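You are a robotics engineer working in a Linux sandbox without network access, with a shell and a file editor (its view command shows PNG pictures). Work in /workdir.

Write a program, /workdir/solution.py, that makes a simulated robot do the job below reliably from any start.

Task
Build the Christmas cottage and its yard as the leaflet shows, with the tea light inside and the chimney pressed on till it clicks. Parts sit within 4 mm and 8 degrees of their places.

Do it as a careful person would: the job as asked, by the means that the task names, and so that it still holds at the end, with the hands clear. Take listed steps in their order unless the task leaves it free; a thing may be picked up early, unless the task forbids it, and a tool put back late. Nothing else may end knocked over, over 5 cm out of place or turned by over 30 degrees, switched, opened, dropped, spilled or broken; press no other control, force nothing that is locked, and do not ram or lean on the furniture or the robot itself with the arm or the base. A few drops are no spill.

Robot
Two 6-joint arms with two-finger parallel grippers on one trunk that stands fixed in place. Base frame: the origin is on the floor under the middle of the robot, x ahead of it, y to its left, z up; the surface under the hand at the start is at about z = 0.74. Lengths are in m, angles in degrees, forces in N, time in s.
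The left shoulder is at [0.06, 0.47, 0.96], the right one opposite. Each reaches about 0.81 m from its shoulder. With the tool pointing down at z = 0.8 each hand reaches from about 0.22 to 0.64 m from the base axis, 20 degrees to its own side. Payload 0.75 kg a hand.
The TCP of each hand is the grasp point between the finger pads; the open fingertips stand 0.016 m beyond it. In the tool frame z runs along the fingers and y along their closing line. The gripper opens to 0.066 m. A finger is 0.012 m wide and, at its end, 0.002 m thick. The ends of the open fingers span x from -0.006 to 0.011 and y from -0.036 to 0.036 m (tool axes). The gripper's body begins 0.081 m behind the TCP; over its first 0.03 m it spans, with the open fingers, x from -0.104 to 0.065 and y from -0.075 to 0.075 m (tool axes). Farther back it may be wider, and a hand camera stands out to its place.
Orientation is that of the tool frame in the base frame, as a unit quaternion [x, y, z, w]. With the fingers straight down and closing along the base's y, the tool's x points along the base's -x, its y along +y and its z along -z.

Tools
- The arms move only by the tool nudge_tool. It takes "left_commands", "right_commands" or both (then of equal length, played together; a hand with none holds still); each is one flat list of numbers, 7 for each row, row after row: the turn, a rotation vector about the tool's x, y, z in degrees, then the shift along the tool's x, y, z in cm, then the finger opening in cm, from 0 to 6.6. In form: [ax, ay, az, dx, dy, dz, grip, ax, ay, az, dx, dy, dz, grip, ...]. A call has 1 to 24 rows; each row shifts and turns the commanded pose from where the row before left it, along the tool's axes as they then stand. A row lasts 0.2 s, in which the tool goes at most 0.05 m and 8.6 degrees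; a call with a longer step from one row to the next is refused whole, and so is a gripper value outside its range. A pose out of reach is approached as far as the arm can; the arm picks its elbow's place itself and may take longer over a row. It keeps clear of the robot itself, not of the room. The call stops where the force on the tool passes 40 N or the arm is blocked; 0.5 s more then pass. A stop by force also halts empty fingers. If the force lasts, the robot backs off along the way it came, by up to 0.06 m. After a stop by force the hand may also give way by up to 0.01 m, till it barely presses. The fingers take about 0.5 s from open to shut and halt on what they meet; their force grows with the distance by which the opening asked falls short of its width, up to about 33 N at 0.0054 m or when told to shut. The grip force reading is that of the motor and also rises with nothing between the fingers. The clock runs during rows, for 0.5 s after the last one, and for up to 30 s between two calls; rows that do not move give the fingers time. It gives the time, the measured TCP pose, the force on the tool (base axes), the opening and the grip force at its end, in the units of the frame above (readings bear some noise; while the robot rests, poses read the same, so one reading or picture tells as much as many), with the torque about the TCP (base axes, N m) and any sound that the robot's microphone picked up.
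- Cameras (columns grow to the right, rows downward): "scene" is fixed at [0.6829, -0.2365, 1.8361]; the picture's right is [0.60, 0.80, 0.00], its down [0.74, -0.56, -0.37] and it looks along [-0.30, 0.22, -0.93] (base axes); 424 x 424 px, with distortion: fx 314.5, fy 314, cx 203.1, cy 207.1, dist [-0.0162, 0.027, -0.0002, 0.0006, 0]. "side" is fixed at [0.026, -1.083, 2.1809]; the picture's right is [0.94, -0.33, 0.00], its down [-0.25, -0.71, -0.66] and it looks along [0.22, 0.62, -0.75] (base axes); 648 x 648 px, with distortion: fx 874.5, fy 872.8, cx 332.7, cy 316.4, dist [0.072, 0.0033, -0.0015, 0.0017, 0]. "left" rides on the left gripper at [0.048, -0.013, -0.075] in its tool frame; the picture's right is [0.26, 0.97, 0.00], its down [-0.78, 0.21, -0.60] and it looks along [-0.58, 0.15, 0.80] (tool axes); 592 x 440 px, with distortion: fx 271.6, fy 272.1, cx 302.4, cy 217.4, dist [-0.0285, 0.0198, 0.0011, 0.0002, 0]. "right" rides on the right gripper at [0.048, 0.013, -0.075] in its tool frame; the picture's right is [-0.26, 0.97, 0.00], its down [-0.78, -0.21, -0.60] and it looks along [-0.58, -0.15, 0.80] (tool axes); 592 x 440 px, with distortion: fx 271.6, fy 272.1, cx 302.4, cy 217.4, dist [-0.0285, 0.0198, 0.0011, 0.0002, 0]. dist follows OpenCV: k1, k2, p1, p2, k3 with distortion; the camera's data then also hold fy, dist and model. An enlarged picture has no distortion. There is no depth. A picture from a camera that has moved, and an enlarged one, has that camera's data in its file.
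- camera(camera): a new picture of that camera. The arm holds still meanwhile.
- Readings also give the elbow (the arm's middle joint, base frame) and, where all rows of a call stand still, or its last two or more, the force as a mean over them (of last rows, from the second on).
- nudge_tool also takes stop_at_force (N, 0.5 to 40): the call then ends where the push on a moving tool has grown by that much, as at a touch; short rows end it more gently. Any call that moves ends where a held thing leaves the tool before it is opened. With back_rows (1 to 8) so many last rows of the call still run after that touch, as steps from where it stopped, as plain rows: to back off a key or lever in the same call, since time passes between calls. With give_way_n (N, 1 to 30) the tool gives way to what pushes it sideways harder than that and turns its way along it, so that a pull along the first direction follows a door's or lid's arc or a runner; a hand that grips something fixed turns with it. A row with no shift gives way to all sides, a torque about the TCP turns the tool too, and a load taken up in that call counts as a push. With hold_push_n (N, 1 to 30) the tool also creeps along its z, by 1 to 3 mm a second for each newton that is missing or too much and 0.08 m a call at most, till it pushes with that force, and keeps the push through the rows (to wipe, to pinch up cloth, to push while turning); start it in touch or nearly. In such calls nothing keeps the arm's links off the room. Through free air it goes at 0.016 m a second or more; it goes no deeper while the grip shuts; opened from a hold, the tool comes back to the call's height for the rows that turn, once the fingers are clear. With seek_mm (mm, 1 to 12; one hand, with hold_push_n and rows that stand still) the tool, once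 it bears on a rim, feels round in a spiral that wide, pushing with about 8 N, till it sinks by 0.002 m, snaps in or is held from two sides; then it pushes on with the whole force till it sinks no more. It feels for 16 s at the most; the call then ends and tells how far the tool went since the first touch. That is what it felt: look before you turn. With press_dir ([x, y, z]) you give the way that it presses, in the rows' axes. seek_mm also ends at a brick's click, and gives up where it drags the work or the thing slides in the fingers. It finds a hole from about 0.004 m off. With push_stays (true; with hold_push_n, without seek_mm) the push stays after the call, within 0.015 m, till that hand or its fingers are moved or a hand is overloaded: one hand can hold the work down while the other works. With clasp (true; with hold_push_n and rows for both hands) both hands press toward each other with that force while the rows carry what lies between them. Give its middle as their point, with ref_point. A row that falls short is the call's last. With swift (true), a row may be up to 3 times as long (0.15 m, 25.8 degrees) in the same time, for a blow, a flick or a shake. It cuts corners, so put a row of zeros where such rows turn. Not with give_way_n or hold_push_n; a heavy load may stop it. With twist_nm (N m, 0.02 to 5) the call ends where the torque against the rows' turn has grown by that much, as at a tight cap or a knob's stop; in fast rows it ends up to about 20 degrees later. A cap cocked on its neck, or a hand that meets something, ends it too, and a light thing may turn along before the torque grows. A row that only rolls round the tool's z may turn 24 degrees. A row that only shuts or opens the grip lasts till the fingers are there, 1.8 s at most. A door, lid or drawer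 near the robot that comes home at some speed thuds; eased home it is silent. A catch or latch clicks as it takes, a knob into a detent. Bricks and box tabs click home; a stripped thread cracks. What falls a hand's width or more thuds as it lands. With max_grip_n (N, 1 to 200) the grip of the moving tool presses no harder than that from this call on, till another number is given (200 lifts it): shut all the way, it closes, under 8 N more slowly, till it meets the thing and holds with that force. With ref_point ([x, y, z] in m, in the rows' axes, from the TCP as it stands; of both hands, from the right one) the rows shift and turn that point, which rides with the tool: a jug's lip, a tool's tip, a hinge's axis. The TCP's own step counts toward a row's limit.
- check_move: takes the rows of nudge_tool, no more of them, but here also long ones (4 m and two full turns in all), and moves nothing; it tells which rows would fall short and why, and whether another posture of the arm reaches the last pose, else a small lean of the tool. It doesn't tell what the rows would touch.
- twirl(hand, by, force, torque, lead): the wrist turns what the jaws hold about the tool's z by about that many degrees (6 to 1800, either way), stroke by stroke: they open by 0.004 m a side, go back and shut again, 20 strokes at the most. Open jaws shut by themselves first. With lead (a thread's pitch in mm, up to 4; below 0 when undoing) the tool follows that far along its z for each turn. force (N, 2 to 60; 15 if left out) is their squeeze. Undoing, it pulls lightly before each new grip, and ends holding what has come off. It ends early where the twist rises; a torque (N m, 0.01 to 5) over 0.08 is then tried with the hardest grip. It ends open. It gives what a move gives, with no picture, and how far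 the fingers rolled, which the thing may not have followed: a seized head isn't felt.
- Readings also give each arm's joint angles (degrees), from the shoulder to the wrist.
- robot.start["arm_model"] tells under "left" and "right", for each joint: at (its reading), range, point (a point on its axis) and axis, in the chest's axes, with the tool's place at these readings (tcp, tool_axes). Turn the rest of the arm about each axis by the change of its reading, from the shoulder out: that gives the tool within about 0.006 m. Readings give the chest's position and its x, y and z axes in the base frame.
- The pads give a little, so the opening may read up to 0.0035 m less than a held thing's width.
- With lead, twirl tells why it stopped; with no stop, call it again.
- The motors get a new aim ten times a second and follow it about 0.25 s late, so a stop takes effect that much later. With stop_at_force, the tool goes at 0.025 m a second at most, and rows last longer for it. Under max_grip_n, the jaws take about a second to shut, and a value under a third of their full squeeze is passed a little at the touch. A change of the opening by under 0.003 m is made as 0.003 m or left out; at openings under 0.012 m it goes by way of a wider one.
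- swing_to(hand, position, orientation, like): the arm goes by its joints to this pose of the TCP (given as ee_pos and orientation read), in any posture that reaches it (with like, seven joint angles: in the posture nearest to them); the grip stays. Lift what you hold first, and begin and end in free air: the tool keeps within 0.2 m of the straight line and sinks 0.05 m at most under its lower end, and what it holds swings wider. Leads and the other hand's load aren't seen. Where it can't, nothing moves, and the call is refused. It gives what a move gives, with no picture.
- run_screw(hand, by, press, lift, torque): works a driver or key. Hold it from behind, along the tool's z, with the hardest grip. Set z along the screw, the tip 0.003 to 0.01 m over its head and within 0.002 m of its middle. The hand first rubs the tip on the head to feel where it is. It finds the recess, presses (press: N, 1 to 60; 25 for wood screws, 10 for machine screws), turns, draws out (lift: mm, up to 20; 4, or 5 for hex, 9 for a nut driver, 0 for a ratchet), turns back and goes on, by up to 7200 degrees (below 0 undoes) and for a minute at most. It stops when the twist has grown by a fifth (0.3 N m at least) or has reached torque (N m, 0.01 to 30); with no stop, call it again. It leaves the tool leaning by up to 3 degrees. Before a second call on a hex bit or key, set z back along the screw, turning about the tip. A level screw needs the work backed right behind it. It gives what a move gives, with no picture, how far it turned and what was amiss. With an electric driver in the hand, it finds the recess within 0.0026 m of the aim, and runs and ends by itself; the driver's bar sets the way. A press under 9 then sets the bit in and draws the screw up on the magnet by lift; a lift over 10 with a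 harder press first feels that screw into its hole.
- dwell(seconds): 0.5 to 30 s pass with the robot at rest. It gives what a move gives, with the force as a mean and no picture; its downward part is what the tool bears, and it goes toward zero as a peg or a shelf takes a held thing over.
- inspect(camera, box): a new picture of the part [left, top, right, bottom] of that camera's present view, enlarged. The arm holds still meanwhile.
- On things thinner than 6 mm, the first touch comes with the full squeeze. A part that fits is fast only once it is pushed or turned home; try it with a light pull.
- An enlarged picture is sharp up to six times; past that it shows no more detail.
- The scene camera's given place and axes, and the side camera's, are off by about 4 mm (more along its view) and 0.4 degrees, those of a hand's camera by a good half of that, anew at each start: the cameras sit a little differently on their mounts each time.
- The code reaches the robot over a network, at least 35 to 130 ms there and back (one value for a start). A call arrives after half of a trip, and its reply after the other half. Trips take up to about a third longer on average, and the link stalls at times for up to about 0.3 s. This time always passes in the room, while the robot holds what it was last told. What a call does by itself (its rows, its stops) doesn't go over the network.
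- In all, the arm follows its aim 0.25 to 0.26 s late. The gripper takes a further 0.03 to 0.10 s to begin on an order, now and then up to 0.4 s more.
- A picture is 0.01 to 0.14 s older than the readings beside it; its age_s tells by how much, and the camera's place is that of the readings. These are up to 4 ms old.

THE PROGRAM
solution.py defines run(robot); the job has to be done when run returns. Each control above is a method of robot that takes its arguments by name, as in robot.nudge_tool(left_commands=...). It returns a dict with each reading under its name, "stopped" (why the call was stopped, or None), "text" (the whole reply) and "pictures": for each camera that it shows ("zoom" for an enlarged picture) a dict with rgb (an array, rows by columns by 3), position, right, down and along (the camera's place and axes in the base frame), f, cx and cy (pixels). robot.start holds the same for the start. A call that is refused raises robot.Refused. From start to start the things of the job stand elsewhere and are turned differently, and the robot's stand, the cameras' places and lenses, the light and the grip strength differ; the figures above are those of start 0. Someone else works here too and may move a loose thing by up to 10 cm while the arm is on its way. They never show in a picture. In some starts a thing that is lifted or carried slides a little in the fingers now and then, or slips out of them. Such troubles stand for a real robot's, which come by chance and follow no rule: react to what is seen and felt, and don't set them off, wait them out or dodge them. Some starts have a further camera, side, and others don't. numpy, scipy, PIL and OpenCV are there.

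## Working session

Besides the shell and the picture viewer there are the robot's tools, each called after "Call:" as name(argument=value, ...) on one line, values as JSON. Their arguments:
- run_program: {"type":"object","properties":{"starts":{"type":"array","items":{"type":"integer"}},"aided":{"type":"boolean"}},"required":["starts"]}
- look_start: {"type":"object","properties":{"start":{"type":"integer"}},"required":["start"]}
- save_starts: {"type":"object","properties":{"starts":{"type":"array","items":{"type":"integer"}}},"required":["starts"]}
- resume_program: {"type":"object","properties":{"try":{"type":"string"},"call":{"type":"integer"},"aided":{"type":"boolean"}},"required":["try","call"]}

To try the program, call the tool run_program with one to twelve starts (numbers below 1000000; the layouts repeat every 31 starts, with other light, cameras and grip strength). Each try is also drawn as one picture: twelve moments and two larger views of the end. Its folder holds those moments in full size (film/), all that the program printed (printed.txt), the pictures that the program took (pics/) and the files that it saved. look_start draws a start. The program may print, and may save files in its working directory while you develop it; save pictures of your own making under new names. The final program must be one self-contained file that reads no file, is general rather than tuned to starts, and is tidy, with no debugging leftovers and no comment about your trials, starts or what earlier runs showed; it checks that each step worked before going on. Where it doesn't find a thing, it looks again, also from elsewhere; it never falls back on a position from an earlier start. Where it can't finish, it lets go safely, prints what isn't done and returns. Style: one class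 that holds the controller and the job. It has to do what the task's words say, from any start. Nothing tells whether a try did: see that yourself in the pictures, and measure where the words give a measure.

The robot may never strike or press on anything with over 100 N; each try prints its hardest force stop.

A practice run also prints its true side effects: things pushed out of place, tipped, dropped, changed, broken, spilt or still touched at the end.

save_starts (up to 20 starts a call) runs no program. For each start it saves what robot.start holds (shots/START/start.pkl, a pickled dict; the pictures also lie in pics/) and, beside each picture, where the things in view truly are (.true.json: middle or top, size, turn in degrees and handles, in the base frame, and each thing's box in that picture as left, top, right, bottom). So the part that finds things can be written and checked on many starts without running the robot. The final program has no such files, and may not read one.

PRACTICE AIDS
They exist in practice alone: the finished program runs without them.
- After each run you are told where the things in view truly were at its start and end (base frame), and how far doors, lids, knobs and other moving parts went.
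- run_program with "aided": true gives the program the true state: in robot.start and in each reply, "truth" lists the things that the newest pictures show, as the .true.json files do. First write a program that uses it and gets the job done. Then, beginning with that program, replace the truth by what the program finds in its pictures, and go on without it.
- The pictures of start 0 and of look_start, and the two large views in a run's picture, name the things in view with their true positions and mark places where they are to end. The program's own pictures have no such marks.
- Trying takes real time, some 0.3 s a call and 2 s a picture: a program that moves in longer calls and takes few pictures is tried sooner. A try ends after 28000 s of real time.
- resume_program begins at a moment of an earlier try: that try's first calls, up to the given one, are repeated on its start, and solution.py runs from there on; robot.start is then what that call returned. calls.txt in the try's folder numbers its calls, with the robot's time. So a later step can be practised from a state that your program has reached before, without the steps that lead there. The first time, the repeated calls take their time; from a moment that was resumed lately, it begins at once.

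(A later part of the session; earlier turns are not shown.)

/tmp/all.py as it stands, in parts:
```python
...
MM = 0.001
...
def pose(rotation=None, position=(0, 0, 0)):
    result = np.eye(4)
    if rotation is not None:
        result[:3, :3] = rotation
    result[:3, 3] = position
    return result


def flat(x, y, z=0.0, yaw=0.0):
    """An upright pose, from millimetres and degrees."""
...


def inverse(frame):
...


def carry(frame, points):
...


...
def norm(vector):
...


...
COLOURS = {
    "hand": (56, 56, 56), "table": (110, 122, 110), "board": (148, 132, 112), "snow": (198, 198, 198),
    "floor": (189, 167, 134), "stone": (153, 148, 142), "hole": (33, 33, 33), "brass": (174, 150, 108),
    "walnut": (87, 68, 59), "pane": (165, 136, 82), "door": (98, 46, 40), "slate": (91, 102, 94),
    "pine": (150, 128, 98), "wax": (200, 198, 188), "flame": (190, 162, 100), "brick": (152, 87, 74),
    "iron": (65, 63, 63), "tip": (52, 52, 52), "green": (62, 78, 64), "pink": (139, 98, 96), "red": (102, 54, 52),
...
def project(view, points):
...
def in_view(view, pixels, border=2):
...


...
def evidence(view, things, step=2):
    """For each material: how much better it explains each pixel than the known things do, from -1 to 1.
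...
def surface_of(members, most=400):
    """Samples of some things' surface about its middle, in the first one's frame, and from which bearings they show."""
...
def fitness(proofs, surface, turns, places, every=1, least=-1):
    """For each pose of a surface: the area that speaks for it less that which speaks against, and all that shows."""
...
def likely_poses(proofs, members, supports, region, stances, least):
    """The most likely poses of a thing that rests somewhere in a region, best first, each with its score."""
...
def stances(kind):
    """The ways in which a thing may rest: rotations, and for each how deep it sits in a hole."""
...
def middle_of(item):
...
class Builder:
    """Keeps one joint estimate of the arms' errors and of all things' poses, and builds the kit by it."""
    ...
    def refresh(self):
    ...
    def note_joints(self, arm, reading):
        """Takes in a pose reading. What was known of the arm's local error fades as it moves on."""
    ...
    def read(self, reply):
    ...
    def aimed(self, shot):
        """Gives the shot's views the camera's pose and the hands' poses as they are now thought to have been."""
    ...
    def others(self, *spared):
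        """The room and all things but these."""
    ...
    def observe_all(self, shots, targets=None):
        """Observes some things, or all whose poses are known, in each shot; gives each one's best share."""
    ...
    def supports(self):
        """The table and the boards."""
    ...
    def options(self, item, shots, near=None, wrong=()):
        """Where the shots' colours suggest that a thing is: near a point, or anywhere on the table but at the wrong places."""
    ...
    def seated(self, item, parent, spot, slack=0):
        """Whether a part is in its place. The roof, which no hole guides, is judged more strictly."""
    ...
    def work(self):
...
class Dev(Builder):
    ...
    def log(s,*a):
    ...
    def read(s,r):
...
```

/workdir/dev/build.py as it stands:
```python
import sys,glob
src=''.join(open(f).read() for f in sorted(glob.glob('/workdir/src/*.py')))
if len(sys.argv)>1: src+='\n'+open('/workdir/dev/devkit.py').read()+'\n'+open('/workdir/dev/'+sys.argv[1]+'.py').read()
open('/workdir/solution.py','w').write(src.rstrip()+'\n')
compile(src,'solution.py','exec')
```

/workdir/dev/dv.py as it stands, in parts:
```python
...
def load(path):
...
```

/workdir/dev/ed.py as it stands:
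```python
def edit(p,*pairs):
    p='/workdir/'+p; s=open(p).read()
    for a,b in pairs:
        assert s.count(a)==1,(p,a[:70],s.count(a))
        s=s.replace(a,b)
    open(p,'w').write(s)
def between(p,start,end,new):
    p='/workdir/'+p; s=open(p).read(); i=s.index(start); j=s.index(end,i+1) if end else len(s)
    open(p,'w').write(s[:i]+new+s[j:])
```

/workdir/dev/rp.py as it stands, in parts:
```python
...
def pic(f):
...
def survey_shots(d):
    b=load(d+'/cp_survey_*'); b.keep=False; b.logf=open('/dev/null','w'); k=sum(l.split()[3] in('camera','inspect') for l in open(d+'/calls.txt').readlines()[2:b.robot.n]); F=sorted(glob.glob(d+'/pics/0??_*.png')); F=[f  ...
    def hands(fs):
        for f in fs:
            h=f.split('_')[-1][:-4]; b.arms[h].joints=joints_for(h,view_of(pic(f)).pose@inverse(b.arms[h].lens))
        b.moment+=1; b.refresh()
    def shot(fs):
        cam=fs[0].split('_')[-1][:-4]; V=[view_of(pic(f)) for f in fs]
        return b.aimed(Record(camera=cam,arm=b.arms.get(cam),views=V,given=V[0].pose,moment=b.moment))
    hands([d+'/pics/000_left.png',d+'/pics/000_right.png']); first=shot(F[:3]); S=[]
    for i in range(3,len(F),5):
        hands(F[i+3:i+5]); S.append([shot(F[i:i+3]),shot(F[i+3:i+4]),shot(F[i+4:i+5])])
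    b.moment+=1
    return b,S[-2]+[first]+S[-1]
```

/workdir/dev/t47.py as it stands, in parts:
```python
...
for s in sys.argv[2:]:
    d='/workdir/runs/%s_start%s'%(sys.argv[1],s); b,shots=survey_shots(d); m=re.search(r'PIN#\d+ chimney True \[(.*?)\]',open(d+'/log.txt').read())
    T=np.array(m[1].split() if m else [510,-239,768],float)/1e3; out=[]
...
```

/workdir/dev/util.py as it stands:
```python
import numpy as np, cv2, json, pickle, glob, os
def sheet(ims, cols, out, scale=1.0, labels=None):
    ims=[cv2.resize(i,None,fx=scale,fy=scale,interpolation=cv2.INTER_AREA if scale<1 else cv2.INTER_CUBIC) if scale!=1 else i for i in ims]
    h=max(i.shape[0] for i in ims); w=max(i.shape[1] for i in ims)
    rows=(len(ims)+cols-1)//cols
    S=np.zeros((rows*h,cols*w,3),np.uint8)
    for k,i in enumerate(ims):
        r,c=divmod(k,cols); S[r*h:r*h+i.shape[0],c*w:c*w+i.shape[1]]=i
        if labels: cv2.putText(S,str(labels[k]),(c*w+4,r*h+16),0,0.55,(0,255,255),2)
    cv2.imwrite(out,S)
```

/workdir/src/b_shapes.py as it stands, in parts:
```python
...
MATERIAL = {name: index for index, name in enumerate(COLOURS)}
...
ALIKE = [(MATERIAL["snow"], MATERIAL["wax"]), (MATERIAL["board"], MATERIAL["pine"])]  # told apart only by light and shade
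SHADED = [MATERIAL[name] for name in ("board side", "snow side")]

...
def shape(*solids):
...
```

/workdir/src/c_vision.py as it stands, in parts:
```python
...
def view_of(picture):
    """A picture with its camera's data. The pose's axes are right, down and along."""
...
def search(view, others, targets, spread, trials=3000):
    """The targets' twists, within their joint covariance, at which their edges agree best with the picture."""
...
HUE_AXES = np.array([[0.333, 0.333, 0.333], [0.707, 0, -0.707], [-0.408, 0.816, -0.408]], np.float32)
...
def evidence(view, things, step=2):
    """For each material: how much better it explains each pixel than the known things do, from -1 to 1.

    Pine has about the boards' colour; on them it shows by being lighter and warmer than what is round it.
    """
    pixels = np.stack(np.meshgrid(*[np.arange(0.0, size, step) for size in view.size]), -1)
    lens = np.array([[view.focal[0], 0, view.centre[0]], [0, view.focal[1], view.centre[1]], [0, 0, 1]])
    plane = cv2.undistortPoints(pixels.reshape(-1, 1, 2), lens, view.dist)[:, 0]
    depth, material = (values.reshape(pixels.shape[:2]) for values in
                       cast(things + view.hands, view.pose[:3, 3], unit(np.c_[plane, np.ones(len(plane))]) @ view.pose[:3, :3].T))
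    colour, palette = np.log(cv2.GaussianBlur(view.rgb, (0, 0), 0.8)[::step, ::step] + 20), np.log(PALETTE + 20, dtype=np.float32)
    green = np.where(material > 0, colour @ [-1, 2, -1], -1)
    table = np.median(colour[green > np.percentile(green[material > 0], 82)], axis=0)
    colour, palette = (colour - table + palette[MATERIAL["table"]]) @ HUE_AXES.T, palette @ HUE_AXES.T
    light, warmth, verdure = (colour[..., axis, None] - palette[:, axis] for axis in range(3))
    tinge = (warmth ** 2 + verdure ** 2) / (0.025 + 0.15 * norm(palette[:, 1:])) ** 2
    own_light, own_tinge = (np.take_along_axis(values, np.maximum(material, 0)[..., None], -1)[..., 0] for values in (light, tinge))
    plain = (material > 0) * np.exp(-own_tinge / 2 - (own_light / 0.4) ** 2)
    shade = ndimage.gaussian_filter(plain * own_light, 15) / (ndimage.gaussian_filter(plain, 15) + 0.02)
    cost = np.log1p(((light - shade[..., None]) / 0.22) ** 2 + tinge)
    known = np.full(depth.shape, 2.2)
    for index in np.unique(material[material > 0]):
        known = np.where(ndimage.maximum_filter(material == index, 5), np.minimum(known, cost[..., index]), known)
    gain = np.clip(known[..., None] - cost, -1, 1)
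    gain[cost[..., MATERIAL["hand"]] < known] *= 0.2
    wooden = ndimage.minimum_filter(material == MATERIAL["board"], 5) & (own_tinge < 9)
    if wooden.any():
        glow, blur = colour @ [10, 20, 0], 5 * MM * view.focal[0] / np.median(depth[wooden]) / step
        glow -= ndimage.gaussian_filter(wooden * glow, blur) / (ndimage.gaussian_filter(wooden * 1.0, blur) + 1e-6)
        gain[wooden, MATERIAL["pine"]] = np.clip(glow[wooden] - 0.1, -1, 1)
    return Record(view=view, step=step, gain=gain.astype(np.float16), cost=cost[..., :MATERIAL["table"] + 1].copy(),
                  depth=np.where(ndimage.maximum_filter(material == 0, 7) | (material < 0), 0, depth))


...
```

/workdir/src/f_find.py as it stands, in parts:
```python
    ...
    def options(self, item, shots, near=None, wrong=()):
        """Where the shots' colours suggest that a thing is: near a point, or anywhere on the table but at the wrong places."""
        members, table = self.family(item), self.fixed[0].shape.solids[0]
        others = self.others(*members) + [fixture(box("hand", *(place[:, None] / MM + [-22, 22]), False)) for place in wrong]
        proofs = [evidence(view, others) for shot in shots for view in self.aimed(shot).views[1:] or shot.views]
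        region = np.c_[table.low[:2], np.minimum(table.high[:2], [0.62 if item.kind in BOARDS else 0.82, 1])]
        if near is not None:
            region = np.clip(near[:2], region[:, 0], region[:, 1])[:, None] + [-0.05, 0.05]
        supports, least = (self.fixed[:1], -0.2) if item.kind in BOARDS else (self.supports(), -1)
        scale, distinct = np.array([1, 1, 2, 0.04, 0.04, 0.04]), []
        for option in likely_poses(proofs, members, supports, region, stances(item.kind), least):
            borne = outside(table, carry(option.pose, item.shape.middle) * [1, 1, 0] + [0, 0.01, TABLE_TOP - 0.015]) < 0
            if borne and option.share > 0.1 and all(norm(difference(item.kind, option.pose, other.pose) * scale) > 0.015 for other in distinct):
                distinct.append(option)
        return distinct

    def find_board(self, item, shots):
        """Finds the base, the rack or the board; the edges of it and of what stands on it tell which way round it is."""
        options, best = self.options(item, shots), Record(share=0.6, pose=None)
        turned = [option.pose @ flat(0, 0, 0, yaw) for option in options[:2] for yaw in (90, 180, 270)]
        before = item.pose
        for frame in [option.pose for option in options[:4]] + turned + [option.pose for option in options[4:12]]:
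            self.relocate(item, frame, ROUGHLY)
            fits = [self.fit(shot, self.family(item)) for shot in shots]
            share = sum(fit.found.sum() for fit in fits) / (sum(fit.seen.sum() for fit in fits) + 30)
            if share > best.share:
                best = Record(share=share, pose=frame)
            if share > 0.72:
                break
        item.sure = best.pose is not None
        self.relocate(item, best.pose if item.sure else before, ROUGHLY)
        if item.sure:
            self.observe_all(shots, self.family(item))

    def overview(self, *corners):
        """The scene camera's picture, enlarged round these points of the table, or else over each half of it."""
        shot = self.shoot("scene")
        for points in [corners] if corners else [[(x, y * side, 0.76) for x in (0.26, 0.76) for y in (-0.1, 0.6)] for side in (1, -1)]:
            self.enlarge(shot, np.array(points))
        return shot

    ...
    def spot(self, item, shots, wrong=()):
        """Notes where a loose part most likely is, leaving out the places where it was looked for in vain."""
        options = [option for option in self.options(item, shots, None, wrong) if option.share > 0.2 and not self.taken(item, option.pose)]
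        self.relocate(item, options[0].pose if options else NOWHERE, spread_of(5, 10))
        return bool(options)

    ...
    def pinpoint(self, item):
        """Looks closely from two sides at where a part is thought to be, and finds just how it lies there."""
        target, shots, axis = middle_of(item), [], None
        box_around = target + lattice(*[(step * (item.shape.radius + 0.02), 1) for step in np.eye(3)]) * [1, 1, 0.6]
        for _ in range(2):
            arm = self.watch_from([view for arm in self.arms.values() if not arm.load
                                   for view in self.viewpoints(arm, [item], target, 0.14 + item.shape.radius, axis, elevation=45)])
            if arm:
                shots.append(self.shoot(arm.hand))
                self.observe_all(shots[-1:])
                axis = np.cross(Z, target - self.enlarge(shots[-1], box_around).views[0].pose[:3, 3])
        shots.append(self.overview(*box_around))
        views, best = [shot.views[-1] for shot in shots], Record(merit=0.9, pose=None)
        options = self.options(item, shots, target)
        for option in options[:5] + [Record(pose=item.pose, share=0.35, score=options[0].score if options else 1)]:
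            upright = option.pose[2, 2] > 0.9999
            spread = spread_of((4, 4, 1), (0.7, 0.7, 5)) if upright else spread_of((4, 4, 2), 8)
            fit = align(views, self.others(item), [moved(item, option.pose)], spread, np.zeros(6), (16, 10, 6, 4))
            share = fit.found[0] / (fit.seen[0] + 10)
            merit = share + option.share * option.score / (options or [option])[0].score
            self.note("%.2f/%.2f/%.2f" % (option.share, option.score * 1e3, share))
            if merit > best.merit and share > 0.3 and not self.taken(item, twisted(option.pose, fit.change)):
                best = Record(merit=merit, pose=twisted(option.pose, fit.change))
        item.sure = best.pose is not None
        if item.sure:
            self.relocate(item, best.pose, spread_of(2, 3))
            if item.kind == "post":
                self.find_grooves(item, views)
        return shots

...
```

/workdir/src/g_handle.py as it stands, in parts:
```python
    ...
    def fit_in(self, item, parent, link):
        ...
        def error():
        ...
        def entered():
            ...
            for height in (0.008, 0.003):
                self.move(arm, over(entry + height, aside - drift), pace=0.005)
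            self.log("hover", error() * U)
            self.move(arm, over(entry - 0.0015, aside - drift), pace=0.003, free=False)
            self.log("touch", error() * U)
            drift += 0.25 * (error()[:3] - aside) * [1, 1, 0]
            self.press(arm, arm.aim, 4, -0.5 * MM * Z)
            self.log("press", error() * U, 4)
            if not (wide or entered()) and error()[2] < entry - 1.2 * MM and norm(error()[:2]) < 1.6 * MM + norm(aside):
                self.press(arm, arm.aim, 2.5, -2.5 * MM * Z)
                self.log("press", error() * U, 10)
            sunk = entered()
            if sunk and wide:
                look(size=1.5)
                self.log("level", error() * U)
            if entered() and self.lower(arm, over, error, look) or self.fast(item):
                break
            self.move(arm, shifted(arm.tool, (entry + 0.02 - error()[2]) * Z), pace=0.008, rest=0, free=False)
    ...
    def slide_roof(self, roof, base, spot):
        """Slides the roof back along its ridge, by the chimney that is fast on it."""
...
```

```bash
cd /workdir && cat >> dev/rp.py <<'E'
def pin_shots(d,b,n):
    """shots of the pinpoint that ended at call n (3 shots of 2 views)"""
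    k=sum(l.split()[3] in('camera','inspect') for l in open(d+'/calls.txt').readlines()[2:n]); F=sorted(glob.glob(d+'/pics/*.png'),key=lambda f:int(f.split('/')[-1].split('_')[0])); F=[f for f in F if int(f.split('/')[-1].split('_')[0])>2][:k][-6:]
    S=[]
    for a,z in zip(F[::2],F[1::2]):
        cam=a.split('_')[-1][:-4]; V=[view_of(pic(f)) for f in (a,z)]; b.moment+=1
        if cam in b.arms: b.note_joints(b.arms[cam],V[0].pose@inverse(b.arms[cam].lens)); b.refresh()
        h=b.aimed(Record(camera=cam,arm=b.arms.get(cam),views=V[:1],given=V[0].pose,moment=b.moment))
        if h.arm: b.observe_all([h])
        h.views=V; S.append(b.aimed(h))
    b.moment+=1
    return S
def repin(b,it,shots):
    S=list(shots); b.notes=[]
    b.watch_from=lambda views:(S[0].arm if len(S)>1 else None); b.viewpoints=lambda *a,**k:[]
    b.shoot=lambda *a:S.pop(0); b.observe_all=lambda *a:None; b.enlarge=lambda s,p:s; b.overview=lambda *a:S.pop(0)
    Builder.pinpoint(b,it)
    for k in ('watch_from','viewpoints','shoot','observe_all','enlarge','overview'): delattr(b,k)
E
cat > dev/t48.py <<'E'
from rp import *
import re
for s in sys.argv[2:]:
    d='/workdir/runs/%s_start%s'%(sys.argv[1],s); b=load(d+'/cp_survey_*'); b.keep=False; b.logf=open('/dev/null','w'); log=open(d+'/log.txt').read(); log=log[:re.search(r'\] (drag|ASIDE)',log).start()]; out=[]
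    for m in re.finditer(r'\[(\d+) \d+s\] PIN#\d+ (.*) True \[(.*?)\] tilt \d+ (\S+)',log):
        it=b.things[m[2]]; T=np.array(m[3].split(),float)/1e3
        if norm(middle_of(it)-T)>.02: it.pose=pose(None,T-it.shape.middle)
        repin(b,it,pin_shots(d,b,int(m[1]))); out.append('%s %s>%s%s'%(m[2][:4],m[4][:9],b.notes[0][:9],'' if it.sure and norm(middle_of(it)-T)<.004 else ' !!%s %.0f'%(it.sure,norm(middle_of(it)-T)*1e3)))
    print(s,*out,flush=True)
E
python - <<'E'
import sys; sys.path.insert(0,'dev')
from ed import *
edit('src/c_vision.py',
('''    green = np.where(material > 0, colour @ [-1, 2, -1], -1)
    table = np.median(colour[green > np.percentile(green[material > 0], 82)], axis=0)
    colour, palette = (colour - table + palette[MATERIAL["table"]]) @ HUE_AXES.T, palette @ HUE_AXES.T
''','''    casts = (colour - palette[material])[np.isin(material, GROUNDS)] if np.isin(material, GROUNDS).any() else np.zeros((1, 3))
    green = casts @ HUE_AXES[2]                               # whatever unknown covers the table is less green than it
    colour, palette = (colour - np.median(casts[green >= np.percentile(green, 82)], axis=0)) @ HUE_AXES.T, palette @ HUE_AXES.T
'''))
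edit('src/b_shapes.py',('SHADED = ','GROUNDS = [MATERIAL[name] for name in ("table", "board", "snow")]\nSHADED = '))
edit('src/f_find.py',('share > 0.3 and not','share > 0.4 and not'))
E
cd dev; export OMP_NUM_THREADS=1 OPENBLAS_NUM_THREADS=1; python t48.py 030 16 17 18 19 & python t48.py 030 20 21 22 23; wait
```

```text
16 gree 0.60/2.33>0.55/2.15 pink 0.85/3.04>0.85/3.03 red  0.76/2.35>0.74/2.34 tea  0.65/1.61>0.63/1.54
20 gree 0.63/2.80>0.60/2.67 pink 0.75/2.12>0.75/2.13 red  0.74/2.27>0.73/2.30 tea  0.82/3.00>0.80/2.85 chim 0.54/0.60>0.52/0.57
17 gree 0.77/3.12>0.73/2.95 pink 0.82/2.41>0.79/2.39 red  0.78/2.59>0.78/2.59 tea  0.91/3.19>0.92/3.24 chim 0.68/0.59>0.66/0.61
21 gree 0.64/2.48>0.63/2.41 pink 0.74/2.06>0.79/2.16 red  0.67/2.72>0.64/2.69 tea  0.89/1.70>0.96/1.64 !!False 0 chim 0.35/1000>0.67/0.79
18 gree 0.64/2.61>0.62/2.54 pink 0.81/1.50>0.80/1.49 red  0.83/3.17>0.84/3.19 tea  0.78/2.36>0.73/2.18 chim 0.56/0.62>0.49/0.56
22 gree 0.73/3.11>0.73/3.13 pink 0.80/2.12>0.80/2.12 red  0.77/1.98>0.76/1.98 tea  0.30/0.82>0.55/1.39 chim 0.61/0.72>0.62/0.74
19 gree 0.74/3.97>0.73/3.95 pink 0.87/2.33>0.87/2.34 red  0.80/3.09>0.81/3.12 tea  0.61/1.24>0.71/1.43 chim 0.49/0.90>0.51/0.92
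23 gree 0.59/2.37>0.64/2.49 pink 0.78/1.73>0.79/1.77 red  0.73/1.90>0.72/1.91 tea  0.68/2.04>0.49/1.55 chim 0.52/0.62>0.38/0.45
```

```bash
cd /workdir && python - <<'E'
import sys; sys.path.insert(0,'dev')
from ed import *
edit('src/c_vision.py',
('''    casts = (colour - palette[material])[np.isin(material, GROUNDS)] if np.isin(material, GROUNDS).any() else np.zeros((1, 3))
    green = casts @ HUE_AXES[2]                               # whatever unknown covers the table is less green than it
    colour, palette = (colour - np.median(casts[green >= np.percentile(green, 82)], axis=0)) @ HUE_AXES.T, palette @ HUE_AXES.T
''','''    sample = next((material == index for index in GROUNDS if np.mean(material == index) > 0.1), material >= -1)
    tints = (colour - palette[material])[sample]
    green = tints @ HUE_AXES[2]                               # the unknown things on the table are all less green than it
    colour, palette = (colour - np.median(tints[green >= np.percentile(green, 75)], axis=0)) @ HUE_AXES.T, palette @ HUE_AXES.T
'''))
E
cd dev; export OMP_NUM_THREADS=1 OPENBLAS_NUM_THREADS=1; (python t48.py 030 16 17 18 19; python t46.py 030 16 17 18 19) & (python t48.py 030 20 21 22 23;python t46.py 030 20 21 22 23); wait; cd ..; ls runs/029*/cp_pin* | wc -l
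```

```text
16 gree 0.60/2.33>0.54/2.20 pink 0.85/3.04>0.85/3.04 red  0.76/2.35>0.72/2.30 tea  0.65/1.61>0.65/1.57
20 gree 0.63/2.80>0.61/2.74 pink 0.75/2.12>0.76/2.16 red  0.74/2.27>0.73/2.28 tea  0.82/3.00>0.82/2.95 chim 0.54/0.60>0.55/0.59
17 gree 0.77/3.12>0.77/3.12 pink 0.82/2.41>0.81/2.40 red  0.78/2.59>0.77/2.61 tea  0.91/3.19>0.92/3.19 chim 0.68/0.59>0.64/0.60
21 gree 0.64/2.48>0.64/2.46 pink 0.74/2.06>0.77/2.11 red  0.67/2.72>0.64/2.72 tea  0.89/1.70>0.95/1.64 !!False 0 chim 0.35/1000>0.67/0.78
18 gree 0.64/2.61>0.65/2.57 pink 0.81/1.50>0.81/1.50 red  0.83/3.17>0.85/3.18 tea  0.78/2.36>0.76/2.36 chim 0.56/0.62>0.56/0.62
22 gree 0.73/3.11>0.73/3.15 pink 0.80/2.12>0.80/2.12 red  0.77/1.98>0.76/1.98 tea  0.30/0.82>0.54/1.28 chim 0.61/0.72>0.65/0.77
19 gree 0.74/3.97>0.74/4.01 pink 0.87/2.33>0.86/2.32 red  0.80/3.09>0.81/3.14 tea  0.61/1.24>0.60/1.24 chim 0.49/0.90>0.51/0.92
23 gree 0.59/2.37>0.64/2.48 pink 0.78/1.73>0.78/1.75 red  0.73/1.90>0.74/1.96 tea  0.68/2.04>0.68/2.12 chim 0.52/0.62>0.33/0.39
20 roof 8>7 gree 5>5 pink 2>3 red  7>3 tea  3>5 chim 5791>5791 31s
16 roof 3>2 gree 4>3 pink 2>2 red  1>13 tea  415>6 chim [ 509. -241.  769.] 33s
17 roof 2>2 gree 1>1 pink 3>2 red  3>2 tea  2>1 chim 3>2 29s
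21 roof 16>13 gree 14>7 pink 5>6 red  6>7 tea  47>507 chim 3>5 30s
18 roof 2>2 gree 5>5 pink 4>4 red  4>5 tea  4>2 chim 5>4 30s
22 roof 2>4 gree 2>1 pink 3>1 red  5>3 tea  4>5 chim 1>2 29s
19 roof 6>6 gree 2>2 pink 1>1 red  2>1 tea  0>2 chim 4>2 29s
23 roof 2>2 gree 1>1 pink 1>2 red  4>5 tea  3>1 chim 206>3 29s
52
```

```bash
cd /workdir && cat > dev/t49.py <<'E'
from rp import *
b,shots=survey_shots('/workdir/runs/030_start20'); it=b.things['chimney']; T=np.array([569.37,-347.76,768.33])/1e3
for near in (None,T):
  for o in b.options(it,shots,near)[:4]: print(carry(o.pose,it.shape.middle)*1e3,'%.2f %.2f'%(o.score*1e3,o.share),o.pose[2,2].round(2))
  print()
A=[];B=[]
for h in shots:
    for v in h.views[1:] or h.views:
        px=project(v,T)
        if not in_view(v,px,22): continue
        p=evidence(v,b.others(it)); g=p.gain.astype(float); x,y=(px/2).round().astype(int)
        im=np.dstack([g[...,MATERIAL['snow']],(p.depth>0)*0.3-0.5,g[...,MATERIAL['brick']]])[y-10:y+11,x-10:x+11]; B.append(cv2.resize(((im+0.5)*170).clip(0,255).astype(np.uint8),(150,150),interpolation=0))
        A.append(cv2.resize(v.rgb[2*y-21:2*y+21,2*x-21:2*x+21,::-1].astype(np.uint8),(150,150),interpolation=0))
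cv2.imwrite('/workdir/v/a.png',np.vstack([np.hstack(A),np.hstack(B)]))
E
cd dev; export OMP_NUM_THREADS=1 OPENBLAS_NUM_THREADS=1; python t49.py
```

```text
(no output)
```

View /workdir/v/a.png

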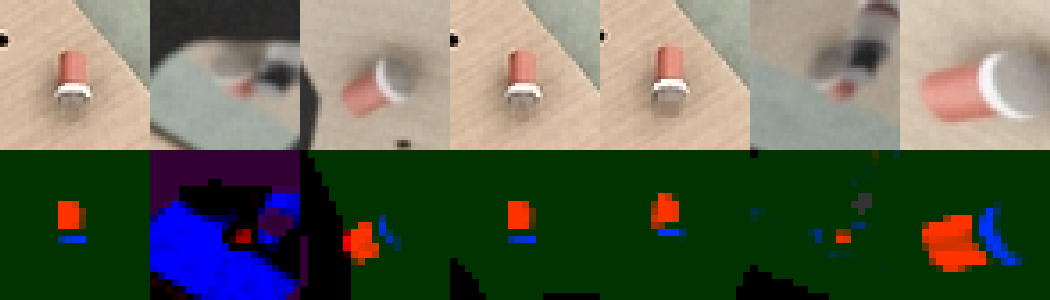

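```bash
cd /workdir && cat > dev/t49.py <<'E'
import dv
from rp import *
b,shots=survey_shots('/workdir/runs/030_start20'); it=b.things['chimney']; T=np.array([569.37,-347.76,768.33])/1e3
P=load('/workdir/runs/030_start20/cp_drag_*').things['chimney'].pose
proofs=[evidence(v,b.others(it)) for h in shots for v in h.views[1:] or h.views]; S=surface_of([it])
print([(np.array(fitness([p],S,P[None,:3,:3],carry(P,S.middle)[None])).ravel()*1e3).round(2).tolist() for p in proofs])
for o in likely_poses(proofs,[it],b.supports(),T[:2,None]+[-.05,.05],stances('chimney'),-1)[:3]: print(carry(o.pose,it.shape.middle)*1e3,'%.2f %.2f'%(o.score*1e3,o.share),o.pose[:3,2].round(2))
for m in np.unique(S.material): print(list(COLOURS)[m],norm(S.areas[S.material==m]).sum()*1e6,(S.material==m).sum())
E
cd dev; export OMP_NUM_THREADS=1 OPENBLAS_NUM_THREADS=1; python t49.py
```

```text
[[-0.11, 0.64], [-0.08, 0.64], [0.0, 0.0], [-0.22, 0.57], [-0.1, 0.64], [-0.09, 0.64], [-0.15, 0.64], [-0.13, 0.64], [-0.4, 0.5], [-0.11, 0.6]]
[ 575.08 -346.47  774.51] 0.24 0.05 [-0.73  0.5  -0.46]
[ 575.6  -346.1   774.38] 0.23 0.05 [-0.7   0.55 -0.46]
[ 575.54 -346.12  774.24] 0.20 0.04 [-0.7   0.54 -0.46]
snow 785.935384625738 64
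hole 49.2204687456934 4
brick 1624.7749357040757 132
```

```bash
cd /workdir && python - <<'E'
import sys; sys.path.insert(0,'dev')
from ed import *
edit('src/c_vision.py',
('''    gain[cost[..., MATERIAL["hand"]] < known] *= 0.2
''','''    gain[..., WHITES] = np.maximum(gain[..., WHITES], np.minimum(gain[..., [MATERIAL["snow side"]]], 0))
    gain[cost[..., MATERIAL["hand"]] < known] *= 0.2
'''),
('''    Pine has about the boards' colour;''','''    White may look grey in the shade. Pine has about the boards' colour;'''))
edit('src/b_shapes.py',('SHADED = ','WHITES = [MATERIAL[name] for name in ("snow", "wax")]\nSHADED = '))
edit('src/f_find.py',('else (self.supports(), -1)','else (self.supports(), -0.4 if near is None else -1)'),
('if option.share > 0.2 and not self.taken','if not self.taken'))
E
cd dev; export OMP_NUM_THREADS=1 OPENBLAS_NUM_THREADS=1; (python t48.py 030 16 17 18 19; python t46.py 030 16 17 18 19) & (python t48.py 030 20 21 22 23;python t46.py 030 20 21 22 23); wait
```

```text
16 gree 0.60/2.33>0.54/2.20 pink 0.85/3.04>0.85/3.04 red  0.76/2.35>0.72/2.30 tea  0.65/1.61>0.65/1.57
20 gree 0.63/2.80>0.61/2.74 pink 0.75/2.12>0.76/2.16 red  0.74/2.27>0.73/2.28 tea  0.82/3.00>0.82/2.95 chim 0.54/0.60>0.61/0.67
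17 gree 0.77/3.12>0.77/3.12 pink 0.82/2.41>0.81/2.40 red  0.78/2.59>0.77/2.61 tea  0.91/3.19>0.92/3.20 chim 0.68/0.59>0.69/0.62
21 gree 0.64/2.48>0.64/2.46 pink 0.74/2.06>0.77/2.11 red  0.67/2.72>0.64/2.72 tea  0.89/1.70>0.96/1.65 !!False 0 chim 0.35/1000>0.70/0.81
18 gree 0.64/2.61>0.65/2.57 pink 0.81/1.50>0.81/1.50 red  0.83/3.17>0.85/3.18 tea  0.78/2.36>0.77/2.37 chim 0.56/0.62>0.61/0.67
22 gree 0.73/3.11>0.73/3.15 pink 0.80/2.12>0.80/2.12 red  0.77/1.98>0.76/1.98 tea  0.30/0.82>0.54/1.28 chim 0.61/0.72>0.68/0.81
19 gree 0.74/3.97>0.74/4.01 pink 0.87/2.33>0.86/2.32 red  0.80/3.09>0.81/3.14 tea  0.61/1.24>0.61/1.24 chim 0.49/0.90>0.63/1.12
23 gree 0.59/2.37>0.64/2.48 pink 0.78/1.73>0.78/1.75 red  0.73/1.90>0.74/1.96 tea  0.68/2.04>0.68/2.11 chim 0.52/0.62>0.43/0.51
20 roof 8>8 gree 5>6 pink 2>7 red  7>3 tea  3>4 chim 5791>9 30s
16 roof 3>2 gree 4>4 pink 2>2 red  1>14 tea  415>5 chim [ 510. -239.  767.] 34s
17 roof 2>2 gree 1>3 pink 3>3 red  3>1 tea  2>3 chim 3>2 29s
21 roof 16>14 gree 14>21 pink 5>7 red  6>8 tea  47>508 chim 3>4 31s
18 roof 2>2 gree 5>5 pink 4>4 red  4>4 tea  4>4 chim 5>5 32s
22 roof 2>25 gree 2>4 pink 3>3 red  5>4 tea  4>5 chim 1>1 32s
19 roof 6>6 gree 2>2 pink 1>2 red  2>2 tea  0>2 chim 4>1 31s
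23 roof 2>2 gree 1>3 pink 1>1 red  4>5 tea  3>5 chim 206>205 31s
```

```bash
cd /workdir && dev/sm 30 17 18 20 22 23; awk '/===== fence 1/,/===== fence 2/' runs/030_start18/log.txt | grep -v "hover" | cut -c1-135 | head -75
```

```text
17: pre:0 post1:2 post2:2 post3:4 post4:2 tealight:1 gable1:2 gable2:2 windowwall:1 doorwall:1 roof:1 chimney:1H @572[<heard: snap>] greentree:1 pinktree:1 redtree:1H snowman:1 lamp:1 fence1:1 fence2:1 review:0
18: pre:0 post1:2 post2:1 post3:1 post4:1 tealight:1 @222[X sits badly in fingers] gable1:1 gable2:1 windowwall:2 doorwall:1 roof:1 chimney:1 @496[<heard: snap>] greentree:1H pinktree:2 redtree:1H snowman:1 lamp:1 fence1:14H @823[X doesn't go in] fence2:1 review:0
20: pre:0 @0[base ?] post1:1 post2:7 post3:1 post4:2 tealight:1 gable1:1 gable2:1 windowwall:1 doorwall:1 roof:1 chimney:18 @548[<heard: snap>; base ?; <stopped in row 4 (left hand): the force >; X ?*2; GAVE UP]
22: pre:0 post1:1 post2:1 post3:1 post4:4 tealight:1 gable1:2 gable2:1 windowwall:1 doorwall:1 roof:1 chimney:1HHH @496[ASIDE chimney; no grip gets hold of X; ASIDE lamp; <heard: snap>] greentree:1H pinktree:2H redtree:1HH snowman:1 lamp:1H fence1:8H fence2:1 review:0
23: pre:0 post1:2 post2:1 post3:3 post4:5 tealight:1 gable1:1 gable2:1 windowwall:1 doorwall:1 roof:1 chimney:1 @555[<heard: snap>] greentree:1H pinktree:2 redtree:2 @754[ASIDE red tree] snowman:2 lamp:1 fence1:3H fence2:2 review:0
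[823 1474s] ===== fence 1 1989s real
[823 1474s] PLAN fence 1 9.0s start right -45/r2 0.29 end left 29/r1 0.43 meet 29/r1 0.0 = 6.9
[828 1497s]   see#243 r sur 1.5 boar:124/128(1.6) fenc1:190/221(1.4) 
[832 1502s] closed fence 1 7.70 9.00 [-0.22  0.   -0.76 -0.    0.05 -0.  ]
[834 1505s] PLAN fence 1 3.3s start right -44/r2 0.00 end left 29/r1 0.43 meet 29/r1 0.0 = 6.6
[841 1518s]   see#244 r sur 1.2 base:221/222(1.0) fenc1:170/173(1.1) rack:125/125(0.9) 
[841 1518s]   see#245 l sur 0.7 boar:216/221(1.1) fenc1:150/164(0.6) 
[843 1520s]   see#246 l sur 0.6 boar:106/106(0.5) fenc1:49/53(0.3) 
[846 1524s] closed fence 1 7.70 9.00 [-0.69  0.   -0.88 -0.   -0.15  0.  ]
[852 1528s]   see#247 r sur 1.2 base:283/283(0.6) boar:30/31(0.6) fenc1:175/178(0.2) rack:121/122(0.5) 
[852 1528s]   see#248 l sur 0.8 boar:236/238(0.4) fenc1:60/60(0.4) 
[852 1528s] passed fence 1
[852 1528s] PLAN fence 1 0.0s start left 29/r1 0.00 end left 29/r1 0.41  = 1.6
[857 1543s]   see#249 r sur 0.8 base:131/131(0.9) fenc1:56/67(0.6) rack:42/48(0.7) 
[857 1543s]   see#250 l sur 0.7 base:49/50(0.3) fenc1:26/26(0.4) 
[859 1543s]   seek#251 fence 1 0.97>0.98
[864 1548s]   see#252 r sur 2.5 base:408/413(0.7) fenc1:300/311(0.3) rack:93/103(1.1) !post 1:0.48
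[864 1548s]   see#253 l sur 1.1 base:100/100(0.3) fenc1:62/62(0.4) 
[867 1552s] touch [ 0.47 -0.65 11.73 -0.28 -0.09 -0.01]
[868 1554s] press [-0.49  0.84  8.34  0.22 -0.19 -0.4 ] 4
[870 1554s]   see#254 r sur 1.0 base:118/118(0.3) fenc1:52/55(0.6) rack:27/32(0.4) 
[870 1554s]   see#255 l sur 0.7 base:62/62(0.1) fenc1:17/18(0.1) 
[870 1554s] level [-0.5   0.6   8.97 -0.13 -0.13 -0.39]
[873 1556s]   see#256 r sur 1.6 base:129/129(1.0) fenc1:54/58(0.5) rack:38/44(0.3) 
[873 1556s]   see#257 l sur 0.7 base:38/40(0.3) fenc1:24/24(0.3) 
[877 1561s] touch [ 1.1  -0.95 11.48 -0.28 -0.16  0.13]
[878 1562s] press [-0.23  0.67  8.75  0.13 -0.28 -0.6 ] 4
[881 1564s]   see#258 r sur 1.3 base:128/129(0.8) fenc1:52/57(0.7) rack:38/44(0.1) 
[881 1564s]   see#259 l sur 0.6 base:44/44(0.2) fenc1:23/24(0.3) 
[885 1569s] touch [-0.19 -0.64 10.94 -0.12 -0.12 -0.26]
[886 1570s] press [-0.24  1.39  8.21  0.29 -0.11 -0.51] 4
[888 1570s]   see#260 r sur 0.9 base:121/121(0.5) fenc1:49/52(0.5) rack:25/31(0.1) 
[888 1570s]   see#261 l sur 0.5 base:62/62(0.2) fenc1:16/17(0.1) 
[888 1570s] level [-0.38  0.94  8.66  0.14  0.07 -0.38]
[891 1573s]   see#262 r sur 1.7 base:131/131(1.0) fenc1:48/55(0.7) rack:38/43(0.1) 
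[891 1573s]   see#263 l sur 1.0 base:45/45(0.4) fenc1:24/24(0.4) 
[895 1578s] touch [ 1.52  0.84 11.26 -0.06 -0.06  0.1 ]
[896 1579s] press [ 0.33  1.25 10.45  0.09 -0.42 -0.64] 4
[902 1582s]   see#264 r sur 2.9 base:404/412(0.8) fenc1:289/299(0.7) rack:82/89(1.0) 
[902 1582s]   see#265 l sur 1.2 base:102/102(0.4) fenc1:61/61(0.4) 
[905 1587s] touch [-1.97 -1.84 12.11 -0.08 -0.02 -0.17]
[906 1588s] press [-1.53 -2.38 12.17 -0.18 -0.12 -0.23] 4
[911 1595s] touch [ 0.72  1.44 10.93 -0.08 -0.14  0.02]
[912 1596s] press [ 0.4   1.34 10.55 -0.16 -0.46 -0.22] 4
[915 1598s]   see#266 r sur 1.0 base:134/134(0.3) fenc1:48/54(0.3) rack:38/44(0.4) 
[915 1598s]   see#267 l sur 0.5 base:48/48(0.1) fenc1:23/23(0.3) 
[919 1603s] touch [ 3.42 -0.82 12.55 -0.19 -0.35  0.49]
[920 1604s] press [ 3.02 -1.04 12.57 -0.22 -0.49 -0.06] 4
[925 1611s] touch [-1.3  -2.25 12.45 -0.29 -0.25 -0.12]
[926 1612s] press [-1.11 -2.3  12.41 -0.39 -0.39 -0.34] 4
[932 1615s]   see#268 r sur 2.1 base:408/415(0.4) fenc1:293/302(0.3) rack:84/90(0.5) !post 1:0.45
[932 1615s]   see#269 l sur 1.4 base:102/104(0.5) fenc1:60/60(0.4) 
[935 1620s] touch [-0.32  2.63 11.68 -0.21 -0.03 -0.08]
[936 1621s] press [-0.3   2.36 11.37 -0.2  -0.33 -0.59] 4
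[941 1628s] touch [-0.32 -2.31 12.28 -0.02  0.07  0.15]
[942 1629s] press [-0.25 -2.43 12.22  0.05 -0.29 -0.27] 4
[945 1630s]   see#270 r sur 1.1 base:134/134(0.3) fenc1:51/54(0.7) rack:39/44(0.4) 
[945 1630s]   see#271 l sur 0.5 base:42/43(0.1) fenc1:23/23(0.2) 
[949 1636s] touch [-2.93  2.83 12.19  0.22  0.28  0.02]
[950 1637s] press [-2.22  1.98 12.06  0.04 -0.13 -0.29] 4
[955 1644s] touch [ 2.29  0.91 11.52 -0.03  0.09  0.23]
[956 1645s] press [ 1.11  0.97 10.77  0.04 -0.14 -0.38] 4
[957 1646s] TROUBLE the fence 1 doesn't go in
[957 1646s]   doubt
[957 1646s] PLAN fence 1 0.0s start left 27/r1 0.00 end left 27/r1 0.33  = 1.5
[961 1649s]   see#272 r sur 0.6 base:134/134(0.8) fenc1:58/64(0.2) rack:47/49(1.0) 
[961 1649s]   see#273 l sur 0.6 base:42/44(0.6) fenc1:22/23(0.2) 
[966 1652s]   see#274 r sur 2.4 base:420/424(0.6) fenc1:296/305(0.3) rack:77/83(1.0) ~post1:54/109(0.7) 
[966 1652s]   see#275 l sur 0.7 base:104/104(0.2) fenc1:59/59(0.2) 
[969 1656s] touch [ 0.56 -0.25 10.85 -0.21 -0.02  0.05]
[970 1657s] press [ 0.18  0.5   8.9   0.2  -0.16 -0.18] 4
[975 1663s] touch [ 0.39 -0.98 11.6  -0.3   0.03 -0.14]
[976 1664s] press [-0.26  1.81  7.61  0.38 -0.06 -0.45] 4
[978 1664s]   see#276 r sur 1.1 base:127/127(0.5) fenc1:49/51(0.4) rack:30/34(0.3) 
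[978 1664s]   see#277 l sur 0.5 base:64/64(0.3) fenc1:15/17(0.2) 
```

```bash
cd /workdir && f(){ awk "/===== $2/,/RESULT/" runs/030_start$1/log.txt | grep "press\|level\|lower" | sed 's/  */ /g' | cut -d' ' -f3-7,10 | tr -d '[]' | tr '\n' ';'; echo; echo; }; f 22 "fence 1"; f 23 "fence 1"; f 20 "post 2"; f 23 "post 4"; f 22 "post 4"; f 17 "post 3"; f 19 "post 3"; awk '/===== chimney/,/===== green/' runs/030_start22/log.txt | grep -v "see#\|hover\|home" | cut -c1-130 | head -40
```

```text
press  0.09 -0.16 9.83 -0.46;press  0.2 -0.28 10.52 -0.42;press  1.88 -0.31 11.79 -0.11;press -0.32 2.95 8.84 0.27 4;press -0.86 -1.51 11.79 0.2 ;press -0.44 3.25 7.72 0.2 4;level -0.38 1.63 9.46 -2.18;press  1.49 -1.27 11.06 0.02;press -0.61 0.5 8.13 0.57 4;level -0.5 0.5 8.25 0.44;lower -2.00  0.04 -0.02 -0.15;lowered  0.2 -0.2 -0.07 -0.22;

press -0.52 0.98 9.07 0.37 4;press  0.49 0.37 10.35 -0.55;press -0.79 1.46 7.86 0.43 4;level -0.74 0.71 8. -0.33 ;lower -2.00  0. 0.46 -0.07;lowered -0.28 0.52 -0.01 -0.23;

press -0.58 0.13 13.39 -0.09 4;press -0.1 0.21 12.95 -0.53 10;press  0.09 0.63 15.09 0.34;press  0.08 0.41 12.96 0.4;press  0.22 0.53 12.68 0.6;press -0.38 0.11 15.08 -0.15 4;press  1.91 -0.37 14.55 0.23;press -2.02 -1.87 14.49 -0.24 4;press -0.2 0.91 10.72 -0.38 4;lower -2.00 0.15 0.24 0.02 0.33;lowered  0.32 0.1 0.38 0.24;

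press  0.75 -0.22 14.04 0.11;press  0.09 -1.71 15.48 -0.02;press -0.62 0.48 14.21 -0.39 4;press -0.39 -0.19 13.94 -0.31 4;press -0.96 0.29 7.81 -0.07 4;lower -2.00  0.1 -0.06 0.07;lowered  0.16 -0.09 0.33 0.04;

press  0.1 -0.02 13.45 0.1;press  0.32 -0.05 13.26 0.09;press  0.64 -0.79 14.49 0.09;press  0.32 -0.11 13.27 0.02;press  0.35 -0.05 13.19 0.13;press -0.33 0.07 13.24 -0.16 ;press -2.26 1.11 5.5 0.07 10;lower -2.00 -1.36 0.25 0.22 0.06;lowered  0.14 0.31 0.13 0.15;

press  0.46 -0.44 14.26 -0.01;press  0.57 -0.61 14.61 -0.14;press -0.64 -0.24 14.21 -0.21 4;press -2.46 0.44 10.04 0.05 4;lower -2.00 -0.27 -0.47 0.39 0.2;lowered -0.07 -0.07 0.24 0.03;

press  0.1 0.94 13.45 -0.32;press  0.04 0.72 13.35 -0.54;press  0.28 0.16 13.9 -0.37;press -0.24 0.86 13.26 0.2 4;press -0.24 0.76 13.16 0.2 10;press  0.04 1.02 12.92 -0.4;press -0.99 4.31 6.61 0.86 10;lower -2.00  0.02 1.07 0.02;lowered  0.47 0.12 -0.15 0.16;

[496 806s] ===== chimney 1020s real
[496 806s] PLAN chimney 0.8s none
[496 806s] PLAN chimney 0.8s none
[496 806s] PLAN chimney 1.0s none
[496 806s] ASIDE chimney
[496 806s] PLAN chimney 0.9s none
[496 806s] PLAN chimney 0.8s none
[496 806s] PLAN chimney 0.8s none
[496 806s] PLAN chimney 0.8s none
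[496 806s] PLAN chimney 0.8s none
[496 806s] TROUBLE no grip gets hold of the chimney
[496 806s]   doubt
[508 846s] PIN#145 chimney True [ 545.01 -132.46  749.69] tilt 86 0.67/1.15/0.84 0.59/1.01/0.84 0.47/0.79/0.32 0.46/0.77/0.31 0.41
[508 846s] PLAN chimney 0.8s none
[508 846s] PLAN chimney 0.8s none
[508 846s] PLAN chimney 3.8s start right 0/r3 1.02 end left 59/r1 0.66 meet 59/r1 1.6 = 10.9
[508 846s] ASIDE lamp
[508 846s] PLAN lamp 11.7s start right -10/r0 0.02 end right 75/r1 0.13 meet -105/r2 0.0 = 11.0
[516 879s] closed lamp 15.80 19.00 [ 0.3   0.   -0.23 -0.    0.06  0.  ]
[518 882s] PLAN lamp 9.1s start right -9/r0 0.00 end right 75/r1 0.04 meet -105/r2 0.0 = 10.9
[533 918s] closed lamp 4.20 5.40 [-0.04  0.    0.33 -0.   -0.21 -0.  ]
[539 922s] passed lamp
[539 922s] PLAN lamp 2.6s start left -104/r2 0.00 end right 75/r1 0.04 meet 75/r1 0.6 = 6.0
[549 940s]   seek#155 lamp 0.92>0.93
[552 945s] closed lamp 14.30 15.00 [ 0.36 -0.    0.41  0.    0.15 -0.  ]
[558 949s] passed lamp
[558 949s] PLAN lamp 0.0s start right 74/r1 0.00 end right 74/r1 0.04  = 0.4
[568 963s] PLAN chimney 3.8s start right 0/r3 2.12 end left 59/r1 0.66 meet 59/r1 1.6 = 12.0
[576 981s] closed chimney 30.40 31.00 [-0.62 -0.   -0.6   0.   -0.17  0.  ]
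[578 984s] PLAN chimney 3.7s start right 0/r3 0.00 end left 75/r1 0.74 meet 75/r1 1.8 = 11.5
[591 1015s]   seek#164 chimney 0.87>0.90
[594 1020s] closed chimney 16.00 17.00 [ 0.63 -0.   -0.14  0.    0.24  0.  ]
[600 1023s] passed chimney
[600 1023s] PLAN chimney 0.1s start left 75/r1 0.00 end left 75/r1 0.75  = 4.7
[617 1066s] touch [ 0.3   0.46 10.63  0.38  0.09  0.11]
[618 1068s] press [-1.73  2.66  1.55 -0.44  1.68  1.01] 4
[619 1068s] lower -2.00 [ 0.09 -1.21  1.52  0.12 -0.27 -0.43]
[621 1068s] lowered [ 0.11 -0.49  1.55  0.13 -0.08 -0.27]
[622 1070s] lower -3.50 [ 0.09 -1.67  1.23 -0.01 -0.46 -0.48]
[624 1070s] lowered [-0.01 -0.47  1.49 -0.02 -0.41 -0.45]
```

```bash
cd /workdir && python - <<'E'
import sys; sys.path.insert(0,'dev')
from ed import *
edit('src/g_handle.py',
('''            if not (wide or entered()) and error()[2] < entry - 1.2 * MM and norm(error()[:2]) < 1.6 * MM + norm(aside):
''','''            depth = (entry - error()[2]) / MM
            if (1.8 < depth < 4.5 if wide else depth > 1.2 and not entered()) and norm(error()[:2]) < 1.8 * MM + norm(aside):
'''))
E
cat > dev/exp21.py <<'E'
CAP=1900
class Dev(Dev):
    def press_home(s,item,roof):
        super().press_home(item,roof); base=s.things['base']
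        if s.clicked and s.seated(roof,base,flat(0,35,62)): s.slide_roof(roof,base,flat(5,35,62))
def body(b): b.work()
E
export OMP_NUM_THREADS=1 OPENBLAS_NUM_THREADS=1; cat dev/t28.py; python dev/build.py exp21
```

```text
# plans every step from the state after the drag, seating each part in thought
from dv import *
for f in sys.argv[1:]:
    b=load(f); b.log=lambda *a:None; out=[]; t=time.time()
    for n,p,s in STEPS:
        it=b.things[n]; seat=b.things[p].pose@s
        if it.pose[2,3]<0: out.append(n+':lost'); continue
        pl=b.plan_for(it,seat)
        out.append('%s:%s'%(n[:4]+n[-1]*n[-1].isdigit(),'%.0f%s r%d>%d'%(pl.cost,'S' if pl.stopover else 'H' if pl.meeting else '',pl.start.grip.rank,pl.end.grip.rank) if pl else 'NONE')) if not pl or pl.cost>4 or 'tree' in n else 0
        it.pose=seat; it.done=True; it.parent=b.things[p]
    print(f.split('/')[2],(b.things['base'].pose[:2,3]*1e3).round(),' '.join(out),'%.0fs'%(time.time()-t),flush=True)
```

```bash
cd /workdir/dev && export OMP_NUM_THREADS=1 OPENBLAS_NUM_THREADS=1; (timeout 560 python t28.py ../runs/030_start{16,17,18,19}/cp_doorwall'*' ../runs/028_start{32,33,35}/cp_doorwall'*' & timeout 560 python t28.py ../runs/030_start{20,21,22,23}/cp_doorwall'*' ../runs/028_start{36,39,40}/cp_doorwall'*'; wait) 2>&1 | cut -c1-220
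```

```text
030_start16 [376.  19.] post1:NONE post2:NONE post3:NONE post4:NONE tea :NONE chimney:lost gree:6H r2>0 pink:7H r3>0 red :1 r0>0 30s
030_start20 [411.  46.] post1:NONE post2:NONE post3:NONE post4:NONE tea :NONE gree:6H r2>0 pink:9H r2>0 red :1 r0>0 fenc1:7H r2>1 38s
030_start17 [445.  43.] post1:NONE post2:NONE post3:NONE post4:NONE tea :NONE chim:6H r2>0 gree:1 r1>1 pink:1 r0>0 red :12H r0>2 24s
030_start21 [377.  22.] post1:NONE post2:NONE post3:NONE post4:NONE tea :NONE chim:5 r0>0 gree:6H r2>0 pink:9 r2>2 red :NONE 49s
030_start18 [385.  39.] post1:NONE post2:NONE post3:NONE post4:NONE tea :NONE chim:4 r0>0 gree:7H r2>0 pink:8S r0>0 red :12H r3>0 fenc1:7H r2>1 55s
030_start22 [410.  41.] post1:NONE post2:NONE post3:NONE post4:NONE tea :NONE chim:NONE gree:7H r2>0 pink:7H r3>0 red :NONE fenc1:7H r2>1 50s
030_start19 [372.  40.] post1:NONE post2:NONE post3:NONE post4:NONE tea :NONE chim:11H r3>1 gree:6H r3>1 pink:9 r2>2 red :14H r3>1 50s
028_start32 [376.  73.] post1:NONE post2:NONE post3:NONE post4:NONE tea :NONE chim:7H r2>0 gree:6H r0>1 pink:7H r3>0 red :1 r0>0 fenc1:8 r2>2 31s
030_start23 [379.  24.] post1:NONE post2:NONE post3:NONE post4:NONE tea :NONE chim:4 r1>1 gree:7H r2>0 pink:8S r0>0 red :NONE fenc1:7H r2>1 57s
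028_start36 [378.  41.] post1:NONE post2:NONE post3:NONE post4:NONE tea :NONE gree:6H r3>1 pink:9S r0>0 red :1 r0>0 fenc1:8 r2>2 27s
028_start33 [381.  43.] post1:NONE post2:NONE post3:NONE post4:NONE tea :NONE chim:7H r2>0 gree:7H r2>0 pink:9S r0>0 red :1 r0>0 fenc1:7H r2>1 44s
028_start35 [413.  38.] post1:NONE post2:NONE post3:NONE post4:NONE tea :NONE chim:7H r2>0 gree:1 r1>1 pink:0 r0>0 red :9H r0>2 24s
028_start39 [387.  85.] post1:NONE post2:NONE post3:NONE post4:NONE tea :NONE gree:4 r1>1 pink:8H r2>0 red :6H r3>0 fenc1:7H r2>1 fenc2:7H r2>1 39s
028_start40 [400.  39.] post1:NONE post2:NONE post3:NONE post4:NONE tea :NONE chim:4 r1>1 gree:10H r0>2 pink:9S r0>0 red :1 r0>0 lamp:9H r2>0 fenc1:7H r2>1 fenc2:4 r2>2 35s
```

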